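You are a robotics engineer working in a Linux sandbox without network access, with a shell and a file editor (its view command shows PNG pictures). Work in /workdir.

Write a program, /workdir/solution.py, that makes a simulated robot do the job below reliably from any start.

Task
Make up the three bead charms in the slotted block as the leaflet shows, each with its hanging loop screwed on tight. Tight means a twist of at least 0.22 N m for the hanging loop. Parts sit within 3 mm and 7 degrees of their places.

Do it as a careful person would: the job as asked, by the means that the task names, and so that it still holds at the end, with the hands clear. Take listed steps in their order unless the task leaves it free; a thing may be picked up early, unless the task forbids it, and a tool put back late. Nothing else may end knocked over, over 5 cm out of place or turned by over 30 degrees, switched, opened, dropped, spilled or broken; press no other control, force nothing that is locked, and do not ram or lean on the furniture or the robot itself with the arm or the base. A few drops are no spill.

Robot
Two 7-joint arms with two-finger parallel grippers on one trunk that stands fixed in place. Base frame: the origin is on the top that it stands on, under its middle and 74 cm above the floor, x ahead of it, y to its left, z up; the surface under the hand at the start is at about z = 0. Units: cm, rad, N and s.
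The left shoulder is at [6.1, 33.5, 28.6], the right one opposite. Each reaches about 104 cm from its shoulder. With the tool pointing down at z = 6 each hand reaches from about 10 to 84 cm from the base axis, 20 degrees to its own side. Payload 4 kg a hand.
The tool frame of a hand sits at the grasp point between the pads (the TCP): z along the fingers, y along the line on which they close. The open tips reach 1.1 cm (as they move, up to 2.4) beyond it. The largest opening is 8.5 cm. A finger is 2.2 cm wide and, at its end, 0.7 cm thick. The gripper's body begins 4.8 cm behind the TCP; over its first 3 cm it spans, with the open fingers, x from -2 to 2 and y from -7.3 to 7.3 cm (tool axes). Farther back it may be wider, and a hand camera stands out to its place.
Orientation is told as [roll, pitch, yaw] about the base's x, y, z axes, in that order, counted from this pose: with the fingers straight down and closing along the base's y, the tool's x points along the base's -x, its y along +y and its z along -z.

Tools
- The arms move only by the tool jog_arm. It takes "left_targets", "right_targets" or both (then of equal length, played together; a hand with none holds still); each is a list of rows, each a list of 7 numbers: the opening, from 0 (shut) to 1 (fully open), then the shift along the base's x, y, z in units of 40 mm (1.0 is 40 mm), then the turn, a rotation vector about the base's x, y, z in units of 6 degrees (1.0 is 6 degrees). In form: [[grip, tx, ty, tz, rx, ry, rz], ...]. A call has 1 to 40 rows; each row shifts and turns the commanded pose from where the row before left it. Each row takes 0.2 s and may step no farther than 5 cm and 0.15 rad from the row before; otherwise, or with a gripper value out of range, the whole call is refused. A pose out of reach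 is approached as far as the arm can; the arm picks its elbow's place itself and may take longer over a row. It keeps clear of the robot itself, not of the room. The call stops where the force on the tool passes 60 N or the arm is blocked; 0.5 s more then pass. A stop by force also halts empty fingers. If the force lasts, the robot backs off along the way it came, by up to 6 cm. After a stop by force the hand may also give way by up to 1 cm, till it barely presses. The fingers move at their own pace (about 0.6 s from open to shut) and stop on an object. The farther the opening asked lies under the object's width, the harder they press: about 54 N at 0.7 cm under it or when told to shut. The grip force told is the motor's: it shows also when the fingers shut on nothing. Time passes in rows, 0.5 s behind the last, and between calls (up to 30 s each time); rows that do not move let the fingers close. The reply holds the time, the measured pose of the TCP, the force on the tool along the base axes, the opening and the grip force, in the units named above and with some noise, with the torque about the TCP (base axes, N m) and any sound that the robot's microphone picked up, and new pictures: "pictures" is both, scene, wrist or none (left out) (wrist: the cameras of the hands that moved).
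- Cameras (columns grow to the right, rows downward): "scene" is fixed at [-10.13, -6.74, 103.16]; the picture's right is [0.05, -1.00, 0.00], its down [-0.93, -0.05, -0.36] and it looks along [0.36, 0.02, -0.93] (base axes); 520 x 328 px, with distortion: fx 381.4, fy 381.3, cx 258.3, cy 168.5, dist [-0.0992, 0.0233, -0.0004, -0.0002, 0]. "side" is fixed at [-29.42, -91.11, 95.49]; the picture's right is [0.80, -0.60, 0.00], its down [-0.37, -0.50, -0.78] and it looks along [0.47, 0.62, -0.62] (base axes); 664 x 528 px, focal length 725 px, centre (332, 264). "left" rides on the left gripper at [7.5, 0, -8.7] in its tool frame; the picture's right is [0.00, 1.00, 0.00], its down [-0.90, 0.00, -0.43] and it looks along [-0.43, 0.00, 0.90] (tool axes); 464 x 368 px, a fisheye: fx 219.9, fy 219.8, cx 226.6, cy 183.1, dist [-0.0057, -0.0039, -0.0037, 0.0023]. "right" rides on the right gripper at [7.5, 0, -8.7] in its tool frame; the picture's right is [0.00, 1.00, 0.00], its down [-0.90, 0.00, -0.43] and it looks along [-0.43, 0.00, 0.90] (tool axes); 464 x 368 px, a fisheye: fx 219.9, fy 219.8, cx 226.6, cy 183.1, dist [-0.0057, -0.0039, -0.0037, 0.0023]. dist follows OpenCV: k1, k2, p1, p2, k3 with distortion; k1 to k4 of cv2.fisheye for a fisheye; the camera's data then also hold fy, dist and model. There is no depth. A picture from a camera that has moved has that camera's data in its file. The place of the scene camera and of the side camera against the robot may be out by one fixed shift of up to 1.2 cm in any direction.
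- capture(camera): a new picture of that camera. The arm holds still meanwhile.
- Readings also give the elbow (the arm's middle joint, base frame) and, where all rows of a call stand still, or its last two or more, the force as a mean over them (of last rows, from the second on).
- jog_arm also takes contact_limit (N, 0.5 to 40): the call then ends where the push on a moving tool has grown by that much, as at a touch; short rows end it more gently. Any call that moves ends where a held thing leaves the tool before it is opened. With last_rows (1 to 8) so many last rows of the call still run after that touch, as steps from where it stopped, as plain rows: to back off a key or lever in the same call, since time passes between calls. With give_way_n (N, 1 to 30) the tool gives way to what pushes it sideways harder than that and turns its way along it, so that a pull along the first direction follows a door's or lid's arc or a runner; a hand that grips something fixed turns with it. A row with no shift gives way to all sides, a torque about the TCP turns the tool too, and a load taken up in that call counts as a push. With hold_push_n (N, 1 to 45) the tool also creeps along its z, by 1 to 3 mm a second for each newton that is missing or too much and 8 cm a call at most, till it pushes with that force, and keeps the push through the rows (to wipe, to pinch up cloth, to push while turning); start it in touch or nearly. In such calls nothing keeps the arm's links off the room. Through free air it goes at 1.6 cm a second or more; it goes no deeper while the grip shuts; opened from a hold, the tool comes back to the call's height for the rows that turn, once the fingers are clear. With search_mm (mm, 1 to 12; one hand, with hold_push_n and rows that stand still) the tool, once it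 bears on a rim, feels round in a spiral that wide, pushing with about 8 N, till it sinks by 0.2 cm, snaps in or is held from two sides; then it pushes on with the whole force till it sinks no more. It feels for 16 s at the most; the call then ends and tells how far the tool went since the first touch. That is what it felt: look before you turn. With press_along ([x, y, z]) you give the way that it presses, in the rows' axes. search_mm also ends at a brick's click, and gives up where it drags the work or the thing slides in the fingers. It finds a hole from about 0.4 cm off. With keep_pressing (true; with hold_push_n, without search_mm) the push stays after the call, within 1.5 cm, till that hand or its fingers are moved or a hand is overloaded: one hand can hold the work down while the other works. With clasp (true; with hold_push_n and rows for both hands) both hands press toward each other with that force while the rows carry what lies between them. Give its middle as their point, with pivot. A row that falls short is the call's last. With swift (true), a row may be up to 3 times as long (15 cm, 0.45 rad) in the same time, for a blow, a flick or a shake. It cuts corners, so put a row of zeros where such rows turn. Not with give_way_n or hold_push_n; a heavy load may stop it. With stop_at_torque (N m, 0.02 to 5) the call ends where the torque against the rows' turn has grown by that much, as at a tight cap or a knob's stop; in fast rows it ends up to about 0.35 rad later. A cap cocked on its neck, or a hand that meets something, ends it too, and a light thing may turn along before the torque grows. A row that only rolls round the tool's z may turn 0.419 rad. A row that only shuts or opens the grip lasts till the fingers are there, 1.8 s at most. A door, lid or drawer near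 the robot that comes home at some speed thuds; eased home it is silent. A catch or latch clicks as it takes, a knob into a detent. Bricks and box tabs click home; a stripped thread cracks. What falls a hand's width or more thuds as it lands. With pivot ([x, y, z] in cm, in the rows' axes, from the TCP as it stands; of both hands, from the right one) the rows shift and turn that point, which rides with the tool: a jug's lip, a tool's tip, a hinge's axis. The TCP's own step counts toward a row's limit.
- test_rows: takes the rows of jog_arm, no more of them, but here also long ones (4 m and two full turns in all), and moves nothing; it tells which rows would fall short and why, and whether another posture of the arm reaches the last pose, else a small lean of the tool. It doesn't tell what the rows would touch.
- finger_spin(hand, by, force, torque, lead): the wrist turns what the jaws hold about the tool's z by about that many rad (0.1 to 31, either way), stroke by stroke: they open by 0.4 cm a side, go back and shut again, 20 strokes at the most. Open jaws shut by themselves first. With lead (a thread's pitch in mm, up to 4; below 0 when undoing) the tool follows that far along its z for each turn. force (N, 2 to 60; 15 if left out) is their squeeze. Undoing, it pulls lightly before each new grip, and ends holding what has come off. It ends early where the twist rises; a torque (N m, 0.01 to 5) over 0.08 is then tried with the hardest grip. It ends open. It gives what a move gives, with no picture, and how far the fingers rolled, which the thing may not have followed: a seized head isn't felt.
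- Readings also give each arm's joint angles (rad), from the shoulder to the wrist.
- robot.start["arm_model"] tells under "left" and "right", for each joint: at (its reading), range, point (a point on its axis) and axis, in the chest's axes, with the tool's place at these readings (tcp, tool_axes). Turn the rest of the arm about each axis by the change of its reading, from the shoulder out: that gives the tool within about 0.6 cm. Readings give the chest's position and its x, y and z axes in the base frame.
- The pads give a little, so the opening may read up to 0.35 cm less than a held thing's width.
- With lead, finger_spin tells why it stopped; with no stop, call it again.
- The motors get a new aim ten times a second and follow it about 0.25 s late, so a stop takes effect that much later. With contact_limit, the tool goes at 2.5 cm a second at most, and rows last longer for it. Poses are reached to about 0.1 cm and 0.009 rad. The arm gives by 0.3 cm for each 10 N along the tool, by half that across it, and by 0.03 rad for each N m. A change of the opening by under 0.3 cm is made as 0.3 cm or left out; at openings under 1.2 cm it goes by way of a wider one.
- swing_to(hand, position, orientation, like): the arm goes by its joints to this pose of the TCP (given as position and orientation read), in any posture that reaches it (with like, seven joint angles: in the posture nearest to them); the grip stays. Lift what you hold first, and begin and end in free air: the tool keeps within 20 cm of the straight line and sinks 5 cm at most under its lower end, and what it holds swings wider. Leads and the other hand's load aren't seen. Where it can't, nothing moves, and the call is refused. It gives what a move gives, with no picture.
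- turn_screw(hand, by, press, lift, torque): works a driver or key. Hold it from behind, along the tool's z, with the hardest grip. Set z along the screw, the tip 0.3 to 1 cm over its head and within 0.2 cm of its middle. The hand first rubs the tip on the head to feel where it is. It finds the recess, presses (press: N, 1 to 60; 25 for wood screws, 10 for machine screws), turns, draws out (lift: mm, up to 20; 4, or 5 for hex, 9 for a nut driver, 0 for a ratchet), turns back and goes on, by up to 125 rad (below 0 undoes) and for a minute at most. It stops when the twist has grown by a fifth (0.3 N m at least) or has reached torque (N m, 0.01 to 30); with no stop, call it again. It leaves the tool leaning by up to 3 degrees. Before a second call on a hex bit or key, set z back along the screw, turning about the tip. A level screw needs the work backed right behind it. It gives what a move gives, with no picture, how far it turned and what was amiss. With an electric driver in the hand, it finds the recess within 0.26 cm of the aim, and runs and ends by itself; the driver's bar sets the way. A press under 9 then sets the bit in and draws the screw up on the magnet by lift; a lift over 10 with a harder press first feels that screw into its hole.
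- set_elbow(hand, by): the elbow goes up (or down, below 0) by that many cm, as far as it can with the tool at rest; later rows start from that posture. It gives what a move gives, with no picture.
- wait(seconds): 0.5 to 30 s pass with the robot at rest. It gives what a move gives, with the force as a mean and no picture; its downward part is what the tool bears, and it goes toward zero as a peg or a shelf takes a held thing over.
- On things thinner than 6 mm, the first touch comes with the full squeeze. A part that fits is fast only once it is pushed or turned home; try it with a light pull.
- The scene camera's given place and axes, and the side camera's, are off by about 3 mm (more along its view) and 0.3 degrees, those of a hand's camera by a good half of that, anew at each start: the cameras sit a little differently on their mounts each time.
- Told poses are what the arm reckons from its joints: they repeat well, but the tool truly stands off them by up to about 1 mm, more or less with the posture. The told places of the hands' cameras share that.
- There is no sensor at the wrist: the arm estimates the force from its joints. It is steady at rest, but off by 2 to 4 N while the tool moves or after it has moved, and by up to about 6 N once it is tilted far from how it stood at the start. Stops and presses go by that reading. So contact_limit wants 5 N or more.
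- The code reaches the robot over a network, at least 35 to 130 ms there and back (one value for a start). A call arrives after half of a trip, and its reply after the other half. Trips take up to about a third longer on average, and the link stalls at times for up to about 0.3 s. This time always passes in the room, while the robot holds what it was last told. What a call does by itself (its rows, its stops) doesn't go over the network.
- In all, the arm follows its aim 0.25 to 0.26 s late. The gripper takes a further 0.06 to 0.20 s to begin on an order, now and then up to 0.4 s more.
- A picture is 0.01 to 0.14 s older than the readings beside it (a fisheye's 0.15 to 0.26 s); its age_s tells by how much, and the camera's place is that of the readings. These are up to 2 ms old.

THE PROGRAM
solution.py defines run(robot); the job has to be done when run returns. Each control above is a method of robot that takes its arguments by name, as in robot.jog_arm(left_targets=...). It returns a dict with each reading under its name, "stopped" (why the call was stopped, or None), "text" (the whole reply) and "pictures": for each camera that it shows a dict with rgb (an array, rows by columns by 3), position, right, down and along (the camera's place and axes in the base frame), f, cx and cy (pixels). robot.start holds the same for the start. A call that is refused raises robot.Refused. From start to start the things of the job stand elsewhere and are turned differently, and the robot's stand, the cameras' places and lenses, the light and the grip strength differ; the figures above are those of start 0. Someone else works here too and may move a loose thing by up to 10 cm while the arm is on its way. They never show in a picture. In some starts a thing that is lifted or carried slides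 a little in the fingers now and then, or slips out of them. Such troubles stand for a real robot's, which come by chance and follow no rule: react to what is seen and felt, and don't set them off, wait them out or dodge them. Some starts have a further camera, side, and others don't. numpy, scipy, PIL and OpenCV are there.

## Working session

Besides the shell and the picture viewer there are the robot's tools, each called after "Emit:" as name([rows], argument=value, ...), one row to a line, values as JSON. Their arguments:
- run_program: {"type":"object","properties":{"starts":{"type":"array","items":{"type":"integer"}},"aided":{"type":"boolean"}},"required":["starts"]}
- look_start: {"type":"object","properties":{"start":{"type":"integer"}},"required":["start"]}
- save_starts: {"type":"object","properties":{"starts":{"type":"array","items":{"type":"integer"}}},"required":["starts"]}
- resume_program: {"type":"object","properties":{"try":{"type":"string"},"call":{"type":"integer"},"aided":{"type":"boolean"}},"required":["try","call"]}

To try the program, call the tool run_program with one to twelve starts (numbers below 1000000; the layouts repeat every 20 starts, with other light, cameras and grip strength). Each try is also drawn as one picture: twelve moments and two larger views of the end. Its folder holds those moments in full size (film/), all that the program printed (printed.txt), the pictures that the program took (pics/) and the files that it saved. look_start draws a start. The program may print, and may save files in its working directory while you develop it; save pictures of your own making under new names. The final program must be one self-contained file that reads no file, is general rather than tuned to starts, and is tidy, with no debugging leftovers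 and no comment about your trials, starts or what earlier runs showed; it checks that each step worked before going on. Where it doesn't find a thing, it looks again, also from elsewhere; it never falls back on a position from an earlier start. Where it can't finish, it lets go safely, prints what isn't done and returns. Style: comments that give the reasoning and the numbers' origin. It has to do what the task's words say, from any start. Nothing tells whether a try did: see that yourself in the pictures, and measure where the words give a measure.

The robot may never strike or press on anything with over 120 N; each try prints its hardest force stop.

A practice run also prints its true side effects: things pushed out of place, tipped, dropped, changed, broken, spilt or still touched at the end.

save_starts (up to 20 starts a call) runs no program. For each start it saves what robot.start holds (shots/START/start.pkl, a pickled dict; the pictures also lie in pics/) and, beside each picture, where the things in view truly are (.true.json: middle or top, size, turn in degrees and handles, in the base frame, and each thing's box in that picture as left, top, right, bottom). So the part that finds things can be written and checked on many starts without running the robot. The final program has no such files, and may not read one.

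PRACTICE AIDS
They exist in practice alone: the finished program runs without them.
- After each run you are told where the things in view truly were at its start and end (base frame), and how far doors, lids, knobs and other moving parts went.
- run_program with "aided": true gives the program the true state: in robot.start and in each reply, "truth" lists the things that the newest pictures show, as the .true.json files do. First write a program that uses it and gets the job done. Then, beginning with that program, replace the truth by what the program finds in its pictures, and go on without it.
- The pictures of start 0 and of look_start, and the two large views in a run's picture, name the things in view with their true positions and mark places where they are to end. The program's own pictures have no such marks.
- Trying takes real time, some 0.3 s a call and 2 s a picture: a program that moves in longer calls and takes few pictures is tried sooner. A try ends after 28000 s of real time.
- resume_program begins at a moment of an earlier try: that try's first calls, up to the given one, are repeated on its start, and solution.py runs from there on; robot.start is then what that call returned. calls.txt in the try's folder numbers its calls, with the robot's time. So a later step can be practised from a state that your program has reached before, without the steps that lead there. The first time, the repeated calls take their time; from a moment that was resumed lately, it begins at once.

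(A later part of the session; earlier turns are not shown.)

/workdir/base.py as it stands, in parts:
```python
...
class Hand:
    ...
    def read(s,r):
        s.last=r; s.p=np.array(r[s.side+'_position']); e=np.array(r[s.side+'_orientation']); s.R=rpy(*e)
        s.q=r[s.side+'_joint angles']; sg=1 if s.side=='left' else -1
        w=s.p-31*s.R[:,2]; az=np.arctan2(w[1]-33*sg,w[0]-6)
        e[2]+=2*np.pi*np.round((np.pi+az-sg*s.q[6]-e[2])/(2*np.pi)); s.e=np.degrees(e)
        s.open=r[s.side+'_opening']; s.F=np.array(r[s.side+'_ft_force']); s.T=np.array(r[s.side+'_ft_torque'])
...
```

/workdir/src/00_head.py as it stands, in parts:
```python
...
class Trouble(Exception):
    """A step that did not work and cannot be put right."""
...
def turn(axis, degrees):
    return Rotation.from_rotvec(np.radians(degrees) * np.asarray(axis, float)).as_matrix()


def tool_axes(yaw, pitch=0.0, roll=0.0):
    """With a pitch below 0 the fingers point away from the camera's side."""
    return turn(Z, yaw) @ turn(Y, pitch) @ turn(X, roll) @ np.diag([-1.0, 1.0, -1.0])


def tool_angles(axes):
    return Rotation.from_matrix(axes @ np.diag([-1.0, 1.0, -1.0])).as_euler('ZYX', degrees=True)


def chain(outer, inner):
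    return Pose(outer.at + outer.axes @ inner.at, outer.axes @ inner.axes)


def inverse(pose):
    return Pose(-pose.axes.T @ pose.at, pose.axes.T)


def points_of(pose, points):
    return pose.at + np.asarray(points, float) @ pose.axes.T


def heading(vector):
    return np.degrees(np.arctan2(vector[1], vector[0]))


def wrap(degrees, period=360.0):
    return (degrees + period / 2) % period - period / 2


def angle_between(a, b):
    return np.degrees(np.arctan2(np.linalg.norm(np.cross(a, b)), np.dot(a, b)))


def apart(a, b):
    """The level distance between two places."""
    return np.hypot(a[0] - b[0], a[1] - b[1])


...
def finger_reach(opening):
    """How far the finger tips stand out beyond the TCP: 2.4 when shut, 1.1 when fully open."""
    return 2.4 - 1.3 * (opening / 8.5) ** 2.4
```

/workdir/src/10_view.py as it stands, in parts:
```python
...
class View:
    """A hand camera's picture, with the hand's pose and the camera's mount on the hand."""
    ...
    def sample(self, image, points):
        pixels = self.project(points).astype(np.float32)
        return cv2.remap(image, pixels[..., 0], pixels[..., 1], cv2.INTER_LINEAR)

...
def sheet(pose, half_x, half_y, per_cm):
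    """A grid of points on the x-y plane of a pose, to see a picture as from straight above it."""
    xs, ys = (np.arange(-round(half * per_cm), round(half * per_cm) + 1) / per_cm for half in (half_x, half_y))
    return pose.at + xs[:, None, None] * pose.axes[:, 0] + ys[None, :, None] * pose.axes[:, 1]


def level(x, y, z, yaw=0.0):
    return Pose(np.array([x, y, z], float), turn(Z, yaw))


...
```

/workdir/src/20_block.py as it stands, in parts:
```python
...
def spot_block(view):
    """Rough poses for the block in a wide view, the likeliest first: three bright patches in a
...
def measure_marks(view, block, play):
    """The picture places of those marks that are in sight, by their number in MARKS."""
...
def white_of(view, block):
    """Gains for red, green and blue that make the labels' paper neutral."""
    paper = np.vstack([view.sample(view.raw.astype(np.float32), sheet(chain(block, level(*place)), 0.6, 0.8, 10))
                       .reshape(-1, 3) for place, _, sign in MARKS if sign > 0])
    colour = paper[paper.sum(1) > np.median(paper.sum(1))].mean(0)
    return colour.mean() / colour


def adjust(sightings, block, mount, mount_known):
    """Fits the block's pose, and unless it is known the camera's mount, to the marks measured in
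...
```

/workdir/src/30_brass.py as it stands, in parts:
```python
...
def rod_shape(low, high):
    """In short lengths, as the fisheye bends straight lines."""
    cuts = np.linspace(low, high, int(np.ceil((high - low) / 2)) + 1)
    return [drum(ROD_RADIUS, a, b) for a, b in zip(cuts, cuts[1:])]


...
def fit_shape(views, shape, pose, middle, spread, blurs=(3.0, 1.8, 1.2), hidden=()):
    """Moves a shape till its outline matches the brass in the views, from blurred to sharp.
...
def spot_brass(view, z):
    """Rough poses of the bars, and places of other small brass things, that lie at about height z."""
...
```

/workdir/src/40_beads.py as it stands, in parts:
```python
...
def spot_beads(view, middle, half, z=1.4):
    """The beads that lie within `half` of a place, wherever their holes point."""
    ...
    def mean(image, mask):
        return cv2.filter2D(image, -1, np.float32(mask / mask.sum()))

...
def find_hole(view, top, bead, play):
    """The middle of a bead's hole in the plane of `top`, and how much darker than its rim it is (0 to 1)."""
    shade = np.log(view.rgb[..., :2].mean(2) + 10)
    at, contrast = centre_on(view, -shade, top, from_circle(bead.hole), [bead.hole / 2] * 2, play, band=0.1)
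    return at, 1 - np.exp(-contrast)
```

```bash
cd /workdir; cat > src/50_arm.py <<'EOF'
# ---------------------------------------------------------------- the arms

class Arm:
    """One arm with its hand and camera."""
    WRIST = 31.0                # from the wrist's joints to the TCP
    SPAN = (25.6, 68.0)         # from the shoulder to the wrist, between a folded and a straight elbow

    def __init__(self, robot, side):
        self.robot, self.side = robot, side
        self.sign = 1 if side == 'left' else -1
        self.shoulder = np.array([6.0, 33.0 * self.sign, 28.6])
        self.take(robot.start)
        self.asked = self.opening
        picture = robot.start['pictures'][side]
        axes = Rotation.from_matrix(np.array([picture[k] for k in ('right', 'down', 'along')]).T).as_matrix()
        self.mount = chain(inverse(self.pose), Pose(np.array(picture['position']), axes))
        self.white = np.ones(3)
        self.block = None       # as this arm measures it: each arm errs in its own way

    def take(self, reply):
        roll, pitch, yaw = np.degrees(reply[self.side + '_orientation'])
        self.pose = Pose(np.array(reply[self.side + '_position']), tool_axes(yaw, pitch, roll))
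        self.opening = reply[self.side + '_opening']
        self.joints = np.degrees(reply[self.side + '_joint angles'])
        self.force = np.array(reply[self.side + '_ft_force'])
        self.torque = np.array(reply[self.side + '_ft_torque'])
        return reply

    def wrist(self, pose):
        return pose.at - self.WRIST * pose.axes[:, 2] - self.shoulder

    def reaches(self, *poses):
        return all(self.SPAN[0] <= np.linalg.norm(self.wrist(pose)) <= self.SPAN[1] for pose in poses)

    def easy_yaw(self, pose):
        """The yaw at which the last joint is in the middle of its range: camera away from the shoulder."""
        return 180 + heading(self.wrist(pose))

    def rows_through(self, poses, step):
        """Rows from here through the poses, with the yaw going the way round that the last joint allows."""
        angles = tool_angles(self.pose.axes)
        wound = self.easy_yaw(self.pose) - self.sign * self.joints[6]
        angles[0] = wound + wrap(angles[0] - wound)
        rows, start, last = [], self.pose, self.pose
        for pose in poses:
            goal, easy = tool_angles(pose.axes), self.easy_yaw(pose)
            goal[0] = angles[0] + wrap(goal[0] - angles[0])
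            if abs(goal[0] - easy) > 190:
                goal[0] = easy + wrap(goal[0] - easy)
            count = int(max(1, np.ceil(np.linalg.norm(pose.at - start.at) / step),
                            np.ceil(np.abs(goal - angles).sum() / 8)))
            for share in np.arange(1, count + 1) / count:
                here = Pose(start.at + share * (pose.at - start.at), tool_axes(*(angles + share * (goal - angles))))
                # Where the straight way passes too near the shoulder, it arches over.
                wrist = self.wrist(here)
                if share < 1 and np.linalg.norm(wrist) < self.SPAN[0]:
                    here = Pose(here.at + Z * (np.sqrt(self.SPAN[0] ** 2 - wrist[:2] @ wrist[:2]) - wrist[2]), here.axes)
                parts = int(np.linalg.norm(here.at - last.at) // 4.5) + 1
                rotation = Rotation.from_matrix(here.axes @ last.axes.T).as_rotvec(degrees=True)
                rows += [[*((here.at - last.at) / 4 / parts), *(rotation / 6 / parts)]] * parts
                last = here
            start, angles = pose, goal
        return rows

    def send(self, rows, **options):
        """Plays rows of shifts and turns. Returns whether all of them were played."""
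        for first in range(0, len(rows), 40):
            targets = [[float(self.asked / 8.5), *map(float, row)] for row in rows[first:first + 40]]
            reply = self.take(self.robot.jog_arm(**{self.side + '_targets': targets}, pictures='none', **options))
            if reply['stopped'] or 'out of reach' in reply['text']:
                return False
        return True

    def off(self, pose):
        """How far the hand is from a pose, with a degree counting as 0.1 cm."""
        angle = Rotation.from_matrix(pose.axes @ self.pose.axes.T).magnitude()
        return max(np.linalg.norm(pose.at - self.pose.at), np.degrees(angle) / 10)

    def go(self, *poses, step=3.0):
        """Moves through free air."""
        for _ in range(3):
            self.send(self.rows_through(poses, step))
            if self.off(poses[-1]) < 0.6:
                return
            poses = poses[int(np.argmin([np.linalg.norm(pose.at - self.pose.at) for pose in poses])):]
        raise Trouble(f'the {self.side} arm cannot get to {poses[-1].at.round(1)}')

    def settle(self, pose):
        """Takes out the 0.1 cm by which a move falls short."""
        for _ in range(3):
            if self.off(pose) < 0.03:
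                break
            self.send(self.rows_through([pose], 1.0))

    def feel(self, pose, limit=8.0, step=0.25):
        """Moves slowly to a pose. Returns False if something was met on the way."""
        for _ in range(2):      # the force is only estimated, so one stop may be a false one
            self.send(self.rows_through([pose], step), contact_limit=limit)
            if np.linalg.norm(pose.at - self.pose.at) < 0.15:
                return True
            limit *= 0.7
        return False

    def jaws(self, opening):
        """Opens or shuts the jaws, and returns the opening at which they stand."""
        self.asked = min(opening, 8.5)
        self.send([[0] * 6])
        return self.opening

    def look(self):
        self.send([[0] * 6] * 2)        # a picture is up to 0.26 s old, so the hand has to have been at rest
        reply = self.take(self.robot.capture(camera=self.side))
        return View(reply['pictures'][self.side], self.pose, self.opening, self.mount, self.white)

    def straighten(self):
        """Brings the elbow over the line from shoulder to wrist, from where all joints have room."""
        like = [-self.sign * heading(self.wrist(self.pose)), 20, 0, 90, 0, 70, 0]
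        like[0] = -heading(self.wrist(self.pose))
        like[6] = self.sign * wrap(self.easy_yaw(self.pose) - tool_angles(self.pose.axes)[0])
        self.take(self.robot.swing_to(hand=self.side, position=self.pose.at.tolist(), like=np.radians(like).tolist(),
                                      orientation=np.radians(tool_angles(self.pose.axes)[::-1]).tolist()))


def shifted(pose, by):
    return Pose(pose.at + by, pose.axes)


def at_height(pose, z):
    return shifted(pose, Z * max(0.0, z - pose.at[2]))


def hand_boxes(opening):
    """The hand as boxes in the tool's frame: fingers, inner and outer links, camera, body."""
    half = opening / 2
    return np.array([((-1.2, -half - 1.5, -2.0), (1.2, half + 1.5, finger_reach(opening))),
                     ((-2.0, -half - 3.3, -4.8), (2.0, half + 3.3, -2.0)),
                     ((-2.0, -7.3, -7.8), (2.0, 7.3, -4.2)),
                     ((2.0, -2.8, -12.0), (10.0, 2.8, -6.8)),
                     ((-4.5, -4.5, -35.0), (4.5, 4.5, -7.8))])


EOF
cat > src/60_job.py <<'EOF'
# ---------------------------------------------------------------- the job

class Job:
    TRAVEL = 17.5       # TCP height at which the finger tips pass over finished charms

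    def __init__(self, robot):
        self.robot = robot
        self.left, self.right = Arm(robot, 'left'), Arm(robot, 'right')
        self.stacks = [None] * 3        # for each slot with a bar in it, the height up to which it is filled
        self.beads_seen = []
        self.brass_seen = []

    # ---- getting about

    def is_free(self, pose, opening, beside=None):
        """Whether the hand at this pose keeps off the table, the leaflet, the wall and the standing bars."""
        boxes = hand_boxes(opening)
        corners = np.array([points_of(pose, box(*limits.T)) for limits in boxes])
        if corners[1:, :, 2].min() < 3.3:        # over the trays' rims, the block and the big beads
            return False
        block = self.left.block
        if block is None:
            return True
        x, y, z = (corners.reshape(-1, 3) - block.at).T
        # The leaflet leans back by 30 degrees from a foot 11 cm or more behind the block; the wall is 37 behind.
        if x.max() > 34.5 or ((x > 10.5 + 0.57 * z) & (y < 5) & (z < 29)).any():
            return False
        rods = [(0, SLOT_Y[slot], z) for slot in range(3) if self.stacks[slot] and slot != beside
                for z in np.arange(3, 13.6, 0.75)]
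        if not rods:
            return True
        local = points_of(inverse(pose), points_of(block, rods))[:, None]
        gaps = np.linalg.norm(np.maximum(np.maximum(boxes[:, 0] - local, local - boxes[:, 1]), 0), axis=-1)
        return gaps.min() > (1.6 if max(self.stacks, key=lambda z: z or 0) > 6 else 0.8)

    def travel(self, arm, pose, height=TRAVEL):
        """Goes to a pose over everything, or straight there if the way does not come near the block."""
        ends = np.array([arm.pose.at, pose.at])
        sides = ends[:, 1] - (self.left.block.at[1] if self.left.block else 0)
        if self.left.block and (sides.min() > 18 or sides.max() < -18):
            height = max(ends[:, 2].max(), 7.0)
        arm.go(at_height(arm.pose, height), at_height(pose, height), pose)

    def park(self, arm):
        self.travel(arm, Pose(np.array([30.0, 46.0 * arm.sign, 22.0]), tool_axes(180)))

    def view_from(self, arm, point, offset, yaw=None):
        """Looks at a point with the camera at `offset` from it, in the easiest pose that shows it well."""
        eye, sight = point + offset, -offset / np.linalg.norm(offset)
        options = []
        for trial in range(0, 360, 15):
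            for pitch in range(-50, 51, 10):
                axes = tool_axes(trial, pitch)
                pose = Pose(eye - axes @ arm.mount.at, axes)
                right, down, along = sight @ axes @ arm.mount.axes
                above, aside = np.degrees(np.arctan2(-down, along)), np.degrees(np.arcsin(right))
                if 0 <= above <= 31 and abs(aside) < 25:       # clear of the fingers and of the picture's edge
                    strain = wrap(trial - arm.easy_yaw(pose))
                    cost = abs(pitch) + 0.5 * abs(aside) + 0.15 * abs(wrap(trial - yaw) if yaw is not None else strain)
                    options.append((cost + 100 * (abs(strain) > 140), pose))
        for _, pose in sorted(options, key=lambda option: option[0]):
            if arm.reaches(pose) and pose.at[2] > 6 and self.is_free(pose, max(arm.asked, 1.0)):
                self.travel(arm, pose)
                return arm.look()
        return None

    def view_down(self, arm, point, height):
        """Looks straight down at a point, from higher up if the arm cannot get that near."""
        for extra in (0, 3, 6, 10):
            view = self.view_from(arm, point, Z * (height + extra))
            if view:
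                return view
        return None

    # ---- the block

    def make_ready(self):
        """Both hands draw back from the leaflet and the wall before they turn."""
        for arm in (self.right, self.left):
            back = Pose(np.array([35.0, arm.pose.at[1], 27.0]), arm.pose.axes)
            arm.go(back)
        for arm in sorted((self.left, self.right), key=lambda arm: -arm.sign * arm.pose.at[1]):
            arm.go(Pose(np.array([35.0, 33.0 * arm.sign, 27.0]), tool_axes(180)))
            if abs(arm.joints[0]) > 90 or abs(arm.joints[2]) > 90:
                arm.straighten()

    def find_block(self):
        for x, y in ((33, 10), (30, -5), (30, 25)):
            self.left.go(Pose(np.array([x, y, 27.0]), tool_axes(180)))
            for guess in spot_block(self.left.look())[:2]:
                if self.calibrate(self.left, guess):
                    self.park(self.left)
                    if not self.calibrate(self.right, self.left.block):
                        raise Trouble('the right camera does not see the block')
                    return
        raise Trouble('the slotted block was not found')

    def calibrate(self, arm, block):
        """Measures the block from four sides, which also tells how the camera sits on the hand."""
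        sightings, easy = [], arm.easy_yaw(Pose(block.at, tool_axes(0)))
        for turned, pitch, z in ((0, -12, 15), (-120, 0, 8), (0, 0, 8), (120, 0, 8)):
            axes = tool_axes(easy + turned, pitch)
            pose = Pose(points_of(block, (-2, 0, z)) - 3.5 * axes[:, 0], axes)
            while not arm.reaches(pose):
                pose = shifted(pose, Z)
            arm.go(pose) if sightings else self.travel(arm, pose)
            view = arm.look()
            pixels = measure_marks(view, block, 0.8 if sightings else 1.3)
            if not sightings:
                if len(pixels) < 4:
                    return False
                block = adjust([(view, pixels)], block, arm.mount, True)[0]
                arm.white = white_of(view, block)
            sightings.append((view, pixels))
        block, mount, misfit = adjust(sightings, block, arm.mount, False)
        if misfit > 1.2:
            return False
        arm.block, arm.mount = block, mount
        return True

    def seat(self, arm, slot):
        """The pose of a bar that stands in a slot."""
        return chain(arm.block, level(0, SLOT_Y[slot], SLOT_FLOOR))

    # ---- bars

    def bar_grasp(self, slot):
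        """The hand's pose in a bar's frame. The hand is 45 degrees off the rod, so that it leans as
        much one way over the lying bar as the other way over the standing one. For a slot near the
        shoulder it is also swung round the rod, which takes the wrist away from the shoulder."""
        for swing in range(0, 41, 2):
            # The lower finger must clear the tray's floor, so a swung hand holds the rod nearer its tips.
            room = RAIL_Z - TRAY_FLOOR - 0.3 - 1.5 * np.sin(np.radians(swing))
            depth = finger_reach(0) + 1.1 - room / np.cos(np.radians(swing)) / np.sqrt(0.5)
            axes = tool_axes(swing, -45)
            grasp = Pose(5.0 * Z - depth * axes[:, 2], axes)
            if self.left.reaches(chain(self.seat(self.left, slot), grasp)):
                return grasp
        raise Trouble(f'slot {slot + 1} is out of reach')

    def find_bar(self):
        arm = self.left
        for x, y in ((0, 26), (0, 38), (-10, 20), (-10, 0), (0, 50)):
            view = self.view_down(arm, points_of(arm.block, (x, y, 0)), 25)
            bars = [fit_shape([view], BAR_SHAPE, bar, (0, 0, 4), (0, 0.5, 0.5, 5, 0, 0))
                    for bar in spot_brass(view, RAIL_Z)[0]] if view else []
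            bars = [bar for bar, quality in bars if quality > 0.6]
            if bars:
                return min(bars, key=lambda bar: bar.at[1])
        raise Trouble('no loose bar was found')

    def pick_bar(self, grasp):
        """Returns the bar's pose in the hand, or None if the hand did not get it."""
        arm = self.left
        bar = self.find_bar()
        arm.asked = 1.6
        self.travel(arm, shifted(chain(bar, grasp), 4 * Z))
        bar, quality = fit_shape([arm.look()], BAR_SHAPE, bar, (0, 0, 4), (0, 0.5, 0.5, 5, 0, 0))
        note('bar', bar, quality)
        if quality < 0.7:
            return None
        pose = chain(bar, grasp)
        arm.go(shifted(pose, 1.8 * Z))
        arm.settle(shifted(pose, 1.8 * Z))
        if arm.feel(pose):
            arm.settle(pose)
            if 0.2 < arm.jaws(0) < 0.55:
                held = chain(inverse(arm.pose), bar)
                arm.go(shifted(pose, 5 * Z), step=1.5)
                return held
        arm.jaws(1.6)
        arm.go(shifted(pose, 5 * Z))
        return None

    def watch(self, arm, slot, z, headings):
        """Brings the idle hand to where its camera sees a slot from the side."""
        point = points_of(arm.block, (0, SLOT_Y[slot], z))
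        for distance in (20, 24, 28):
            for bearing in headings:
                offset = distance * (turn(Z, bearing) @ turn(Y, -35) @ X)
                if self.view_from(arm, point, offset):
                    return
        raise Trouble(f'slot {slot + 1} cannot be seen from the side')

    def stand_bar(self, slot):
        arm, grasp, seat = self.left, self.bar_grasp(slot), self.seat(self.left, slot)
        for _ in range(5):
            held = self.pick_bar(grasp)
            if held is None:
                continue
            over = shifted(seat, (BLOCK_TOP - SLOT_FLOOR + 1.2) * Z)
            self.travel(arm, chain(over, inverse(held)), 20)
            arm.settle(chain(over, inverse(held)))
            view = arm.look()
            held = dev_held(self, arm, 'bar', held, view, slot)
            if arm.opening < 0.2:
                raise Trouble('bar lost')
            arm.settle(chain(shifted(seat, (BLOCK_TOP - SLOT_FLOOR + 0.3) * Z), inverse(held)))
            arm.feel(chain(shifted(seat, 0.05 * Z), inverse(held)), step=0.12)
            note('sunk', chain(arm.pose, held).at - seat.at)
            if (chain(arm.pose, held).at - seat.at)[2] > 0.6:
                arm.send([[0] * 6] * 5, hold_push_n=8, search_mm=3, press_along=[0, 0, -1])
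                note('searched', chain(arm.pose, held).at - seat.at)
            arm.jaws(2.0)
            arm.go(shifted(arm.pose, -4 * arm.pose.axes[:, 2]))
            self.stacks[slot] = SLOT_FLOOR + COLLAR_TOP
            view = arm.look()
            return
        raise Trouble(f'no bar could be stood in slot {slot + 1}')

    # ---- beads

    def is_loose_place(self, at):
        """Whether a place is one where a loose part can be: not on the leaflet, nor a label or a charm."""
        x, y, _ = points_of(inverse(self.right.block), at)
        return x < 10.5 and at[0] > 8 and not (abs(x) < 5.5 and abs(y) < 10.5)

    def note_beads(self, view, middle, half):
        self.beads_seen = [bead for bead in self.beads_seen if np.abs(bead.at - middle)[:2].max() > half - 1.5]
        for bead in spot_beads(view, middle, half):
            if self.is_loose_place(bead.at) and all(apart(bead.at, other.at) > 1.5 for other in self.beads_seen):
                self.beads_seen.append(bead)

    def bead_candidates(self, name):
        """Places to try for a bead: where it was last seen, then what wider looks bring up."""
        arm, tried = self.right, []
        stations = [None] + [(x, y) for y in (-25, -40, -12, -54) for x in (-2, -12)]
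        for station in stations:
            if station:
                middle = points_of(arm.block, (*station, 0))
                view = self.view_down(arm, middle, 24)
                if view:
                    self.note_beads(view, middle, 14)
            for bead in sorted(self.beads_seen, key=lambda bead: -bead.strength):
                if bead.name == name and all(apart(bead.at, place) > 1.5 for place in tried):
                    tried.append(bead.at)
                    yield bead.at

    def find_bead(self, name):
        """Returns a close view from above and the middle of the bead's top in it."""
        arm, bead = self.right, BEADS[name]
        for place in self.bead_candidates(name):
            view = self.view_down(arm, place, 15)
            if view is None:
                continue
            self.note_beads(view, place, 6)
            for sighting in self.beads_seen:
                if sighting.name == name and apart(sighting.at, place) < 2.5:
                    top, contrast = find_hole(view, level(*sighting.at[:2], TRAY_FLOOR + bead.height), bead, 0.9)
                    note('hole', name, sighting.strength, top, contrast, top - sighting.at)
                    if contrast > 0.3:
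                        return view, top
        raise Trouble(f'the {name} bead was not found')

    def roughness(self, view, foot, yaw, opening):
        """How uneven the ground looks where the open fingers would come down on both sides of a part."""
        shade = cv2.GaussianBlur(np.log(view.rgb + 12), (0, 0), 1.0)
        shade = shade - 0.7 * shade.mean(2, keepdims=True)      # shadows count for less than colours
        patches = [view.sample(shade, sheet(chain(level(*foot[:2], 1.5, yaw), level(0, side * (opening / 2 + 0.6), 0)),
                                            1.4, 0.7, 8)).reshape(-1, 3) for side in (-1, 1)]
        pixels = np.vstack(patches)
        return float(np.percentile(np.linalg.norm(pixels - np.median(pixels, axis=0), axis=1), 92))

    def upright_grasps(self, arm, foot, yaws, opening, low):
        """Poses that hold an upright part with the lowest finger corner `low` over its foot, the
        least tilted first for each yaw. A tilt about the closing line moves the wrist off the shoulder."""
        for yaw in yaws:
            for pitch in sorted(range(-33, 34, 3), key=abs):
                axes, sine = tool_axes(yaw, pitch), abs(np.sin(np.radians(pitch)))
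                # The pads' middle line meets the part's axis about 0.8 cm from their ends.
                pad = foot + Z * (low + 1.1 * sine + 0.8 * np.sqrt(1 - sine ** 2))
                pose = Pose(pad - (finger_reach(opening - 0.8) - 0.8) * axes[:, 2], axes)
                if arm.reaches(pose) and self.is_free(pose, opening):
                    yield yaw, pitch, pose
                    break

    def pick_bead(self, name):
        arm, bead = self.right, BEADS[name]
        above, top = self.find_bead(name)
        opening, low = bead.width + 0.9, max(0.25, bead.height / 2 - 0.8)
        foot = top - bead.height * Z
        options = [(abs(pitch) + 0.08 * abs(wrap(yaw - arm.easy_yaw(pose)))
                    + 300 * max(0.0, self.roughness(above, foot, yaw, opening) - 0.15), pose)
                   for yaw, pitch, pose in self.upright_grasps(arm, foot, range(0, 360, 15), opening, low)
                   if abs(wrap(yaw - arm.easy_yaw(pose))) < 140]
        if not options:
            raise Trouble(f'the {name} bead is out of reach')
        pose = min(options, key=lambda option: option[0])[1]
        note('grasp', tool_angles(pose.axes), [round(o[0]) for o in options])
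        arm.asked = opening
        self.travel(arm, shifted(pose, (bead.height + 1.5) * Z))
        near = arm.look()
        again, contrast = find_hole(near, level(*top), bead, 0.7)
        if contrast < 0.3:
            note('gone', contrast)
            return None
        found = crossing([(above.camera.at, top), (near.camera.at, again)])
        note('top', found, contrast, again - top)
        dev_truth(near, name, found)
        floor = min((0.0, TRAY_FLOOR), key=lambda z: abs(z + bead.height - found[2]))
        pose = shifted(pose, np.r_[found[:2], floor] - foot)
        arm.go(shifted(pose, (bead.height + 0.3) * Z))
        arm.settle(shifted(pose, (bead.height + 0.3) * Z))
        held = None
        if arm.feel(pose, step=0.4):
            arm.settle(pose)
            if abs(arm.jaws(0) - bead.width) < 0.25:
                held = chain(inverse(arm.pose), level(*found[:2], floor))
                held = Pose(held.at * (1, 0, 1), held.axes)       # the jaws have centred it
        note('jaws', arm.opening)
        if held is None:
            arm.jaws(opening)
        arm.go(shifted(pose, 3.5 * Z), step=1.5)
        self.beads_seen = [other for other in self.beads_seen if apart(other.at, found) > 1.5]
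        return held

    def over_rod(self, arm, slot, held, low, yaws):
        """The turn about the rod at which the hand can take a held part down it to height `low`."""
        seat = self.seat(arm, slot)
        for yaw in yaws:
            axes = turn(Z, yaw - tool_angles(held.axes.T)[0])
            poses = [chain(Pose(np.r_[seat.at[:2], z], axes), inverse(held)) for z in (low, ROD_TIP, ROD_TIP + 1.5)]
            if arm.reaches(*poses) and all(self.is_free(pose, 3.5, slot) for pose in poses):
                return axes
        raise Trouble(f'the hand cannot work over slot {slot + 1}')

    def thread_bead(self, slot, name):
        arm, bead = self.right, BEADS[name]
        for _ in range(5):
            held = self.pick_bead(name)
            if held is None:
                continue
            seat, low = self.seat(arm, slot), self.stacks[slot] + 0.3
            axes = self.over_rod(arm, slot, held, low, (225, 235, 215, 245, 205, 135, 125, 145, 305, 315))

            def hand(at, z):
                return chain(Pose(np.r_[at[:2], z], axes), inverse(held))

            self.travel(arm, hand(seat.at, ROD_TIP + 2))
            view = arm.look()
            placed = chain(arm.pose, held)
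            top = chain(placed, level(0, 0, bead.height))
            hole, contrast = find_hole(view, top, bead, 0.6)
            note('held hole', (hole - top.at) @ arm.pose.axes, contrast, arm.opening)
            rod, quality = fit_shape([view], rod_shape(BAR_LENGTH - 1.5, BAR_LENGTH), seat, (0, 0, 0), (0, 0, 0, 0.3, 2, 0))
            tip = points_of(rod, (0, 0, BAR_LENGTH))
            note('tip', tip - seat.at, quality)
            held = dev_held(self, arm, name, held, view, slot)
            if arm.opening < 1:
                raise Trouble('bead lost')
            for offset in ((0, 0), (0.2, 0), (-0.2, 0), (0, 0.2), (0, -0.2)):
                aim = tip[:2] + offset
                arm.go(hand(aim, ROD_TIP + 0.4))
                arm.settle(hand(aim, ROD_TIP + 0.4))
                if arm.feel(hand(aim, ROD_TIP - 0.8), limit=6, step=0.12):
                    break
                note('rim', offset, chain(arm.pose, held).at[2])
            else:
                raise Trouble('not threaded')
            arm.feel(hand(seat.at, low), limit=12, step=0.5)
            note('down', chain(arm.pose, held).at[2] - low)
            arm.jaws(bead.width + 0.9)
            arm.go(hand(seat.at, ROD_TIP + 2))
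            self.stacks[slot] += bead.height
            return
        raise Trouble(f'the {name} bead could not be put on bar {slot + 1}')

    def run(self):
        self.make_ready()
        self.find_block()
        self.park(self.right)
        for slot in range(3):
            self.stand_bar(slot)
        self.park(self.left)
        for layer in LAYERS:
            for slot, name in enumerate(layer):
                self.thread_bead(slot, name)
        self.park(self.right)


def crossing(lines):
    """The point nearest to lines that are each given by two points."""
    across = [np.eye(3) - np.outer(b - a, b - a) / np.dot(b - a, b - a) for a, b in lines]
    return np.linalg.solve(sum(across), sum(m @ a for m, (a, _) in zip(across, lines)))


def run(robot):
    try:
        Job(robot).run()
    except Trouble as trouble:
        print('Not done:', trouble)
EOF
cat > src/90_dev.py <<'EOF'


import pickle, sys, time, traceback
np.set_printoptions(suppress=True, precision=2, linewidth=200)
LOG=open('log.txt','w'); NV=[0]; T0=time.time(); NOW=[0]
def _f(a):
    if isinstance(a,Pose): return f'<{a.at.round(2)} z{a.axes[:,2].round(3).tolist()} h{heading(a.axes[:,1])-90:.1f}>'
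    if isinstance(a,(float,np.floating)): return f'{a:.2f}'
    return str(a)
def note(*a): print(f'[{NOW[0]:.0f}s v{NV[0]-1}]',*map(_f,a),file=LOG,flush=True)
_take=Arm.take
def take(self,reply):
    self.reply=reply; NOW[0]=reply.get('time_s',0); r=_take(self,reply)
    extra=[l for l in reply.get('text','').split('\n') if l and not l.startswith(('time_s','left_','right_','chest','truth','left joints','right joints'))]
    if extra and reply is not self.robot.start: note('   !',self.side[0],self.pose.at,tool_angles(self.pose.axes).round(),self.joints.round().astype(int),self.force,' | '.join(extra).replace("the force on the tool changed by as much as was asked; the commanded pose now lies on the row's line, as far along as the tool got",'CONTACT')[:260])
    return r
Arm.take=take
_look=Arm.look
def look(self):
    v=_look(self); p=self.reply['pictures'][self.side]; v.truth=self.reply.get('truth'); v.n=NV[0]; NV[0]+=1
    who=[f.name for f in traceback.extract_stack()[:-1] if f.name not in('run','<module>')][-3:]
    pickle.dump(dict(pic={k:p[k] for k in('rgb','f','fy','cx','cy','dist')},hand=tuple(v.hand),open=v.opening,mount=tuple(self.mount),white=self.white,truth=v.truth,side=self.side,who=who,block=self.block and tuple(self.block)),open(f'v{v.n:03d}.pkl','wb'))
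    note('look',self.side[0],who[-2:],v.hand.at.round(1),tool_angles(v.hand.axes).round(),self.joints.round().astype(int))
    return v
Arm.look=look
KIND={'bar':'bar','dark':'dark','spacer':'spacer','loop':'loop'}
def nearest(view,name,at):
    t=[x for x in view.truth or [] if KIND.get(name,'confetti') in x['name']]
    return min(t,key=lambda x:np.linalg.norm(np.array(x['centre'])-at)) if t else None
def dev_truth(view,name,at):
    t=nearest(view,name,at)
    if t: note('   TRUE',name,'err',at-np.r_[t['centre'][:2],t['foot_top_z'][1]],t['tilt'])
def dev_held(job,arm,name,held,view,slot):
    h={'bar':5.5,'loop':1.4}.get(name) or BEADS[name].height/2
    p=chain(arm.pose,held); c=points_of(p,(0,0,h)); t=nearest(view,name,c)
    if t:
        d=np.array(t['centre'])-c; note('   HELD',name,'true-pred',d,'tool',d@arm.pose.axes,'tilt',t['tilt'],'yaw',t['yaw'],'open',arm.opening)
    return held
_run=run
def run(robot):
    try: _run(robot)
    except Exception: traceback.print_exc(file=sys.stdout)
    print('sim',NOW[0],'real',round(time.time()-T0),'views',NV[0])
EOF
cat > mk.sh <<'EOF'
#!/bin/sh
cd /workdir; cat src/[0-9]*.py > solution.py; python3 -m py_compile solution.py
EOF
chmod +x mk.sh; ./mk.sh
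```

```text
(no output)
```

Emit:
run_program(starts=[4], aided=true)

```text
start 4: the program ran to its end; ended at 0 s after 1 calls; force stops 0; side effects: none; picture: runs/014_start4/film.png
truly, at the start (base frame, cm): charm bar middle [29.7, 44.0, 2.2], turned -87.0 degrees; dark wooden bead middle [26.7, -12.6, 1.2], turned 160.0 degrees; confetti bead middle [21.2, -7.8, 1.8], turned -180.0 degrees; spacer disc middle [32.2, -17.4, 1.0], turned -160.0 degrees; confetti bead middle [22.3, -33.8, 1.3], turned 161.0 degrees; charm bar middle [30.1, 38.2, 2.2], turned -87.0 degrees; dark wooden bead middle [22.8, -16.7, 1.2], turned 169.0 degrees; confetti bead middle [32.2, -12.6, 1.8], turned -130.0 degrees; spacer disc middle [26.7, -7.8, 1.0], turned -110.0 degrees; confetti bead middle [26.7, -22.2, 1.8], turned -90.0 degrees; charm bar middle [30.4, 32.4, 2.2], turned -87.0 degrees; dark wooden bead middle [32.2, -22.2, 1.2], turned -100.0 degrees; confetti bead middle [26.7, -17.4, 1.8], turned -80.0 degrees; spacer disc middle [21.2, -12.6, 1.0], turned -60.0 degrees; confetti bead middle [32.2, -7.8, 1.8], turned -40.0 degrees; hanging loop middle [21.1, 43.5, 1.9], turned -62.0 degrees
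truly, at the end (base frame, cm): charm bar middle [29.7, 44.0, 2.2], turned -87.0 degrees; dark wooden bead middle [26.7, -12.6, 1.2], turned 160.0 degrees; confetti bead middle [21.2, -7.8, 1.8], turned -180.0 degrees; spacer disc middle [32.2, -17.4, 1.0], turned -160.0 degrees; confetti bead middle [22.3, -33.8, 1.3], turned 161.0 degrees; charm bar middle [30.1, 38.2, 2.2], turned -87.0 degrees; dark wooden bead middle [22.8, -16.7, 1.2], turned 169.0 degrees; confetti bead middle [32.2, -12.6, 1.8], turned -130.0 degrees; spacer disc middle [26.7, -7.8, 1.0], turned -110.0 degrees; confetti bead middle [26.7, -22.2, 1.8], turned -90.0 degrees; charm bar middle [30.4, 32.4, 2.2], turned -87.0 degrees; dark wooden bead middle [32.2, -22.2, 1.2], turned -100.0 degrees; confetti bead middle [26.7, -17.4, 1.8], turned -80.0 degrees; spacer disc middle [21.2, -12.6, 1.0], turned -60.0 degrees; confetti bead middle [32.2, -7.8, 1.8], turned -40.0 degrees; hanging loop middle [21.1, 43.5, 1.9], turned -62.0 degrees
Traceback (most recent call last):
  File "solution.py", line 1073, in run
    try: _run(robot)
         ~~~~^^^^^^^
  File "solution.py", line 1030, in run
    Job(robot).run()
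    ~~~~~~~~~~~~~~^^
  File "solution.py", line 1010, in run
    self.make_ready()
    ~~~~~~~~~~~~~~~^^
  File "solution.py", line 722, in make_ready
    arm.go(back)
    ~~~~~~^^^^^^
  File "solution.py", line 582, in go
    self.send(self.rows_through(poses, step))
    ~~~~~~~~~^^^^^^^^^^^^^^^^^^^^^^^^^^^^^^^^
  File "solution.py", line 569, in send
    reply = self.take(self.robot.jog_arm(**{self.side + '_targets': targets}, pictures='none', **options))
                      ~~~~~~~~~~~~~~~~~~^^^^^^^^^^^^^^^^^^^^^^^^^^^^^^^^^^^^^^^^^^^^^^^^^^^^^^^^^^^^^^^^^
Refused: 1.0035294117647058 is not a number from 0 to 1
sim 0.0 real 0 views 0
```

```bash
cd /workdir; sed -i 's/self.asked = self.opening$/self.asked = min(self.opening, 8.5)/' src/50_arm.py; ./mk.sh; wc -l src/*.py solution.py
```

```text
   102 src/00_head.py
   110 src/10_view.py
    74 src/20_block.py
   154 src/30_brass.py
    60 src/40_beads.py
   141 src/50_arm.py
   391 src/60_job.py
    43 src/90_dev.py
  1075 solution.py
  2150 total
```

Emit:
run_program(starts=[4], aided=true)

```text
start 4: the program ran to its end; ended at 17 s after 7 calls; force stops 0; side effects: none; picture: runs/015_start4/film.png
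truly, at the start (base frame, cm): charm bar middle [29.7, 44.0, 2.2], turned -87.0 degrees; dark wooden bead middle [26.7, -12.6, 1.2], turned 160.0 degrees; confetti bead middle [21.2, -7.8, 1.8], turned -180.0 degrees; spacer disc middle [32.2, -17.4, 1.0], turned -160.0 degrees; confetti bead middle [22.3, -33.8, 1.3], turned 161.0 degrees; charm bar middle [30.1, 38.2, 2.2], turned -87.0 degrees; dark wooden bead middle [22.8, -16.7, 1.2], turned 169.0 degrees; confetti bead middle [32.2, -12.6, 1.8], turned -130.0 degrees; spacer disc middle [26.7, -7.8, 1.0], turned -110.0 degrees; confetti bead middle [26.7, -22.2, 1.8], turned -90.0 degrees; charm bar middle [30.4, 32.4, 2.2], turned -87.0 degrees; dark wooden bead middle [32.2, -22.2, 1.2], turned -100.0 degrees; confetti bead middle [26.7, -17.4, 1.8], turned -80.0 degrees; spacer disc middle [21.2, -12.6, 1.0], turned -60.0 degrees; confetti bead middle [32.2, -7.8, 1.8], turned -40.0 degrees; hanging loop middle [21.1, 43.5, 1.9], turned -62.0 degrees
truly, at the end (base frame, cm): charm bar middle [29.7, 44.0, 2.2], turned -87.0 degrees; dark wooden bead middle [26.7, -12.6, 1.2], turned 160.0 degrees; confetti bead middle [21.2, -7.8, 1.8], turned -180.0 degrees; spacer disc middle [32.2, -17.4, 1.0], turned -160.0 degrees; confetti bead middle [22.3, -33.8, 1.3], turned 161.0 degrees; charm bar middle [30.1, 38.2, 2.2], turned -87.0 degrees; dark wooden bead middle [22.8, -16.7, 1.2], turned 169.0 degrees; confetti bead middle [32.2, -12.6, 1.8], turned -130.0 degrees; spacer disc middle [26.7, -7.8, 1.0], turned -110.0 degrees; confetti bead middle [26.7, -22.2, 1.8], turned -90.0 degrees; charm bar middle [30.4, 32.4, 2.2], turned -87.0 degrees; dark wooden bead middle [32.2, -22.2, 1.2], turned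 -100.0 degrees; confetti bead middle [26.7, -17.4, 1.8], turned -80.0 degrees; spacer disc middle [21.2, -12.6, 1.0], turned -60.0 degrees; confetti bead middle [32.2, -7.8, 1.8], turned -40.0 degrees; hanging loop middle [21.1, 43.5, 1.9], turned -62.0 degrees
Traceback (most recent call last):
  File "solution.py", line 1073, in run
    try: _run(robot)
         ~~~~^^^^^^^
  File "solution.py", line 1030, in run
    Job(robot).run()
    ~~~~~~~~~~~~~~^^
  File "solution.py", line 1011, in run
    self.find_block()
    ~~~~~~~~~~~~~~~^^
  File "solution.py", line 731, in find_block
    for guess in spot_block(self.left.look())[:2]:
                            ~~~~~~~~~~~~~~^^
  File "solution.py", line 1052, in look
    v=_look(self); p=self.reply['pictures'][self.side]; v.truth=self.reply.get('truth'); v.n=NV[0]; NV[0]+=1
  File "solution.py", line 612, in look
    reply = self.take(self.robot.capture(camera=self.side))
  File "solution.py", line 1045, in take
    self.reply=reply; NOW[0]=reply.get('time_s',0); r=_take(self,reply)
                                                      ~~~~~^^^^^^^^^^^^
  File "solution.py", line 521, in take
    roll, pitch, yaw = np.degrees(reply[self.side + '_orientation'])
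                                  ~~~~~^^^^^^^^^^^^^^^^^^^^^^^^^^^^
KeyError: 'left_orientation'
sim 0 real 11 views 0
```

```bash
cd /workdir; cat runs/015_start4/log.txt | cut -c1-260 | head -120
```

```text
(no output)
```

```bash
cd /workdir; python3 - <<'EOF'
s=open('src/50_arm.py').read()
s=s.replace("""        reply = self.take(self.robot.capture(camera=self.side))
        return View(reply['pictures'][self.side], self.pose, self.opening, self.mount, self.white)""","""        return View(self.capture(), self.pose, self.opening, self.mount, self.white)

    def capture(self):
        return self.robot.capture(camera=self.side)['pictures'][self.side]""")
open('src/50_arm.py','w').write(s)
s=open('src/90_dev.py').read()
s=s.replace("""_look=Arm.look""","""def capture(self):
    self.reply=self.robot.capture(camera=self.side); return self.reply['pictures'][self.side]
Arm.capture=capture
_look=Arm.look""")
open('src/90_dev.py','w').write(s)
EOF
./mk.sh
```

```text
(no output)
```

Emit:
run_program(starts=[4], aided=true)

```text
start 4: the program ran to its end; ended at 95 s after 50 calls; force stops 0; side effects: charm bar is still touched; picture: runs/016_start4/film.png
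truly, at the start (base frame, cm): charm bar middle [29.7, 44.0, 2.2], turned -87.0 degrees; dark wooden bead middle [26.7, -12.6, 1.2], turned 160.0 degrees; confetti bead middle [21.2, -7.8, 1.8], turned -180.0 degrees; spacer disc middle [32.2, -17.4, 1.0], turned -160.0 degrees; confetti bead middle [22.3, -33.8, 1.3], turned 161.0 degrees; charm bar middle [30.1, 38.2, 2.2], turned -87.0 degrees; dark wooden bead middle [22.8, -16.7, 1.2], turned 169.0 degrees; confetti bead middle [32.2, -12.6, 1.8], turned -130.0 degrees; spacer disc middle [26.7, -7.8, 1.0], turned -110.0 degrees; confetti bead middle [26.7, -22.2, 1.8], turned -90.0 degrees; charm bar middle [30.4, 32.4, 2.2], turned -87.0 degrees; dark wooden bead middle [32.2, -22.2, 1.2], turned -100.0 degrees; confetti bead middle [26.7, -17.4, 1.8], turned -80.0 degrees; spacer disc middle [21.2, -12.6, 1.0], turned -60.0 degrees; confetti bead middle [32.2, -7.8, 1.8], turned -40.0 degrees; hanging loop middle [21.1, 43.5, 1.9], turned -62.0 degrees
truly, at the end (base frame, cm): charm bar middle [29.7, 44.0, 2.2], turned -87.0 degrees; dark wooden bead middle [26.7, -12.6, 1.2], turned 160.0 degrees; confetti bead middle [21.2, -7.8, 1.8], turned -180.0 degrees; spacer disc middle [32.2, -17.4, 1.0], turned -160.0 degrees; confetti bead middle [22.3, -33.8, 1.3], turned 161.0 degrees; charm bar middle [30.1, 38.2, 2.2], turned -87.0 degrees; dark wooden bead middle [22.8, -16.7, 1.2], turned 169.0 degrees; confetti bead middle [32.2, -12.6, 1.8], turned -130.0 degrees; spacer disc middle [26.7, -7.8, 1.0], turned -110.0 degrees; confetti bead middle [26.7, -22.2, 1.8], turned -90.0 degrees; charm bar middle [28.6, 20.2, 18.5], turned -86.0 degrees; dark wooden bead middle [32.2, -22.2, 1.2], turned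 -100.0 degrees; confetti bead middle [26.7, -17.4, 1.8], turned -80.0 degrees; spacer disc middle [21.2, -12.6, 1.0], turned -60.0 degrees; confetti bead middle [32.2, -7.8, 1.8], turned -40.0 degrees; hanging loop middle [21.1, 43.5, 1.9], turned -62.0 degrees
Not done: the left arm cannot get to [26.2 16.8 10.4]
sim 95.2 real 71 views 11
```

```bash
cd /workdir; cat runs/016_start4/log.txt | cut -c1-260 | head -120
```

```text
[17s v0] look l ['_run_code', 'find_block'] [33. 10. 27.] [180.   0.  -0.] [ 87  12  56 105 -10  68 -27]
[22s v1] look l ['find_block', 'calibrate'] [23.2 13.6 15.7] [135. -12.   0.] [ 82  18  43 123 -13  56  15]
[27s v2] look l ['find_block', 'calibrate'] [29.1 12.1  7.9] [15.  0. -0.] [ 45  24   3 130  -3  26 126]
[31s v3] look l ['find_block', 'calibrate'] [23.2 13.6  7.9] [134.   0.   0.] [ 78  23  39 140 -34  26  35]
[36s v4] look l ['find_block', 'calibrate'] [24.8  7.8  8. ] [-105.   -0.   -0.] [101  41  71 131 -56  49 -67]
[45s v5] look r ['find_block', 'calibrate'] [24.1  8.  15.8] [-116.  -12.    0.] [ 47  40 -32  85  19  73 -19]
[50s v6] look r ['find_block', 'calibrate'] [23.7 14.2  7.9] [124.  -0.  -0.] [  71   41    3   93   -3   46 -123]
[55s v7] look r ['find_block', 'calibrate'] [24.  8.  8.] [-116.    0.    0.] [ 46  40 -31 103  28  44 -28]
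[60s v8] look r ['find_block', 'calibrate'] [29.  11.4  7.9] [ 4. -0.  0.] [ 31  56 -58  92  52  63  80]
[70s v9] look l ['view_down', 'view_from'] [24.1 30.4 16. ] [-120.    0.   -0.] [108  16 120 144 -19  47 -34]
[81s v10] look l ['stand_bar', 'pick_bar'] [31.6 31.8  7.7] [27. 39. 35.] [163 -61 137  99  32  90 122]
[81s v10] bar <[25.01 32.05  2.2 ] z[0.999, 0.034, 0.0] h2.0> 0.97
[94s v10]    ! l [27.41 19.65 19.97] [ 25. -28.   8.] [176 -23  94 134  49  73  42] [0.2 1.4 0.7] left hand out of reach, approached as far as the arm can: row 17 (row 17: joint 1 at its end (1 is at the shoulder); short by 1.1 cm and 0.105 rad)
[94s v10]    ! l [27.49 19.56 20.08] [ 25. -28.   7.] [175 -21  95 134  48  72  43] [0.3 1.3 0.5] left hand out of reach, approached as far as the arm can: row 1 (row 1: joint 1 at its end (1 is at the shoulder); short by 0.7 cm and 0.07 rad)
[95s v10]    ! l [27.6  19.47 20.14] [ 26. -29.   6.] [176 -21  95 134  49  72  42] [0. 1. 1.] left hand out of reach, approached as far as the arm can: row 1 (row 1: joint 1 at its end (1 is at the shoulder); short by 1.0 cm and 0.105 rad)
```

```bash
cd /workdir; python3 - <<'EOF'
s=open('src/50_arm.py').read()
a=s.index("    def rows_through"); b=s.index("    def send(")
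s=s[:a]+'''    def rows_through(self, poses, step):
        """Rows along straight lines from here through the poses, of `step` cm and 8 degrees at most."""
        rows, last = [], self.pose
        for pose in poses:
            shift = pose.at - last.at
            rotation = Rotation.from_matrix(pose.axes @ last.axes.T).as_rotvec(degrees=True)
            count = int(max(1, np.ceil(np.linalg.norm(shift) / step), np.ceil(np.linalg.norm(rotation) / 8)))
            rows += [[*(shift / 4 / count), *(rotation / 6 / count)]] * count
            last = pose
        return rows

'''+s[b:]
a=s.index("    def straighten"); b=s.index("def shifted")
s=s[:a]+'''    def swing(self, pose):
        """Crosses free air by the joints, and arrives with the elbow up. Along straight lines the
        elbow would drift, and in time wind the shoulder up to its end."""
        wrist = self.wrist(pose)
        upper, fore, span = 42.1, 31.4, np.linalg.norm(wrist)
        bend = np.degrees(np.arccos(np.clip((span ** 2 - upper ** 2 - fore ** 2) / (2 * upper * fore), -1, 1)))
        lean = angle_between(Z, wrist) - heading((upper + fore * np.cos(np.radians(bend)), fore * np.sin(np.radians(bend))))
        outward = turn(Z, heading(wrist)) @ X
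        droop = heading((pose.axes[2, 2], pose.axes[:, 2] @ outward)) % 360 - lean - bend
        twist = np.clip(wrap(self.easy_yaw(pose) - tool_angles(pose.axes)[0]), -150, 150)
        like = (-self.sign * heading(wrist), lean, 0, bend, 0, droop, self.sign * twist)
        note('swing', self.side[0], pose.at, tool_angles(pose.axes).round(), np.round(like))
        self.take(self.robot.swing_to(hand=self.side, position=pose.at.tolist(), like=np.radians(like).tolist(),
                                      orientation=np.radians(tool_angles(pose.axes)[::-1]).tolist()))
        note('   ->', self.off(pose), self.joints.round())


'''+s[b:]
open('src/50_arm.py','w').write(s)
s=open('src/60_job.py').read()
s=s.replace("""        arm.go(at_height(arm.pose, height), at_height(pose, height), pose)""","""        arm.go(at_height(arm.pose, height))
        arm.swing(at_height(pose, height))
        arm.go(pose)""")
s=s.replace("""            arm.go(Pose(np.array([35.0, 33.0 * arm.sign, 27.0]), tool_axes(180)))
            if abs(arm.joints[0]) > 90 or abs(arm.joints[2]) > 90:
                arm.straighten()
""","""            arm.go(Pose(np.array([35.0, 33.0 * arm.sign, 27.0]), arm.pose.axes))
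            arm.swing(Pose(arm.pose.at, tool_axes(180)))
""")
s=s.replace("self.left.go(Pose(np.array([x, y, 27.0]), tool_axes(180)))","self.travel(self.left, Pose(np.array([x, y, 27.0]), tool_axes(180)))")
s=s.replace("""        sightings, easy = [], arm.easy_yaw(Pose(block.at, tool_axes(0)))
        for turned, pitch, z in ((0, -12, 15), (-120, 0, 8), (0, 0, 8), (120, 0, 8)):""","""        sightings, easy = [], arm.easy_yaw(Pose(block.at, tool_axes(0)))
        for turned, pitch, z in ((0, -12, 15), (-120, 0, 8), (0, 0, 8), (120, 0, 8)):""")
open('src/60_job.py','w').write(s)
EOF
./mk.sh
```

```text
(no output)
```

Emit:
run_program(starts=[4], aided=true)

```text
start 4: the program ran to its end; ended at 780 s after 572 calls; force stops 0; side effects: none; picture: runs/017_start4/film.png
truly, at the start (base frame, cm): charm bar middle [29.7, 44.0, 2.2], turned -87.0 degrees; dark wooden bead middle [26.7, -12.6, 1.2], turned 160.0 degrees; confetti bead middle [21.2, -7.8, 1.8], turned -180.0 degrees; spacer disc middle [32.2, -17.4, 1.0], turned -160.0 degrees; confetti bead middle [22.3, -33.8, 1.3], turned 161.0 degrees; charm bar middle [30.1, 38.2, 2.2], turned -87.0 degrees; dark wooden bead middle [22.8, -16.7, 1.2], turned 169.0 degrees; confetti bead middle [32.2, -12.6, 1.8], turned -130.0 degrees; spacer disc middle [26.7, -7.8, 1.0], turned -110.0 degrees; confetti bead middle [26.7, -22.2, 1.8], turned -90.0 degrees; charm bar middle [30.4, 32.4, 2.2], turned -87.0 degrees; dark wooden bead middle [32.2, -22.2, 1.2], turned -100.0 degrees; confetti bead middle [26.7, -17.4, 1.8], turned -80.0 degrees; spacer disc middle [21.2, -12.6, 1.0], turned -60.0 degrees; confetti bead middle [32.2, -7.8, 1.8], turned -40.0 degrees; hanging loop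 middle [21.1, 43.5, 1.9], turned -62.0 degrees
truly, at the end (base frame, cm): charm bar middle [27.7, 4.5, 6.3], turned -91.0 degrees; dark wooden bead middle [27.7, 11.0, 4.5], turned 162.0 degrees; confetti bead middle [27.7, 17.5, 6.4], turned 102.0 degrees; spacer disc middle [27.7, 4.5, 8.1], turned -146.0 degrees; confetti bead middle [27.7, 17.5, 9.8], turned -153.0 degrees; charm bar middle [27.7, 11.1, 6.3], turned -90.0 degrees; dark wooden bead middle [27.7, 4.6, 4.5], turned 169.0 degrees; confetti bead middle [27.7, 11.0, 6.4], turned -125.0 degrees; spacer disc middle [27.8, 17.6, 8.1], turned -109.0 degrees; confetti bead middle [27.6, 11.0, 9.8], turned -77.0 degrees; charm bar middle [27.7, 17.5, 6.3], turned -88.0 degrees; dark wooden bead middle [27.7, 17.5, 4.5], turned -71.0 degrees; confetti bead middle [27.7, 4.5, 6.4], turned -65.0 degrees; spacer disc middle [27.7, 11.0, 8.1], turned -77.0 degrees; confetti bead middle [27.7, 4.5, 9.8], turned -56.0 degrees; hanging loop middle [21.1, 43.5, 1.9], turned -62.0 degrees
sim 780.2 real 667 views 61
```

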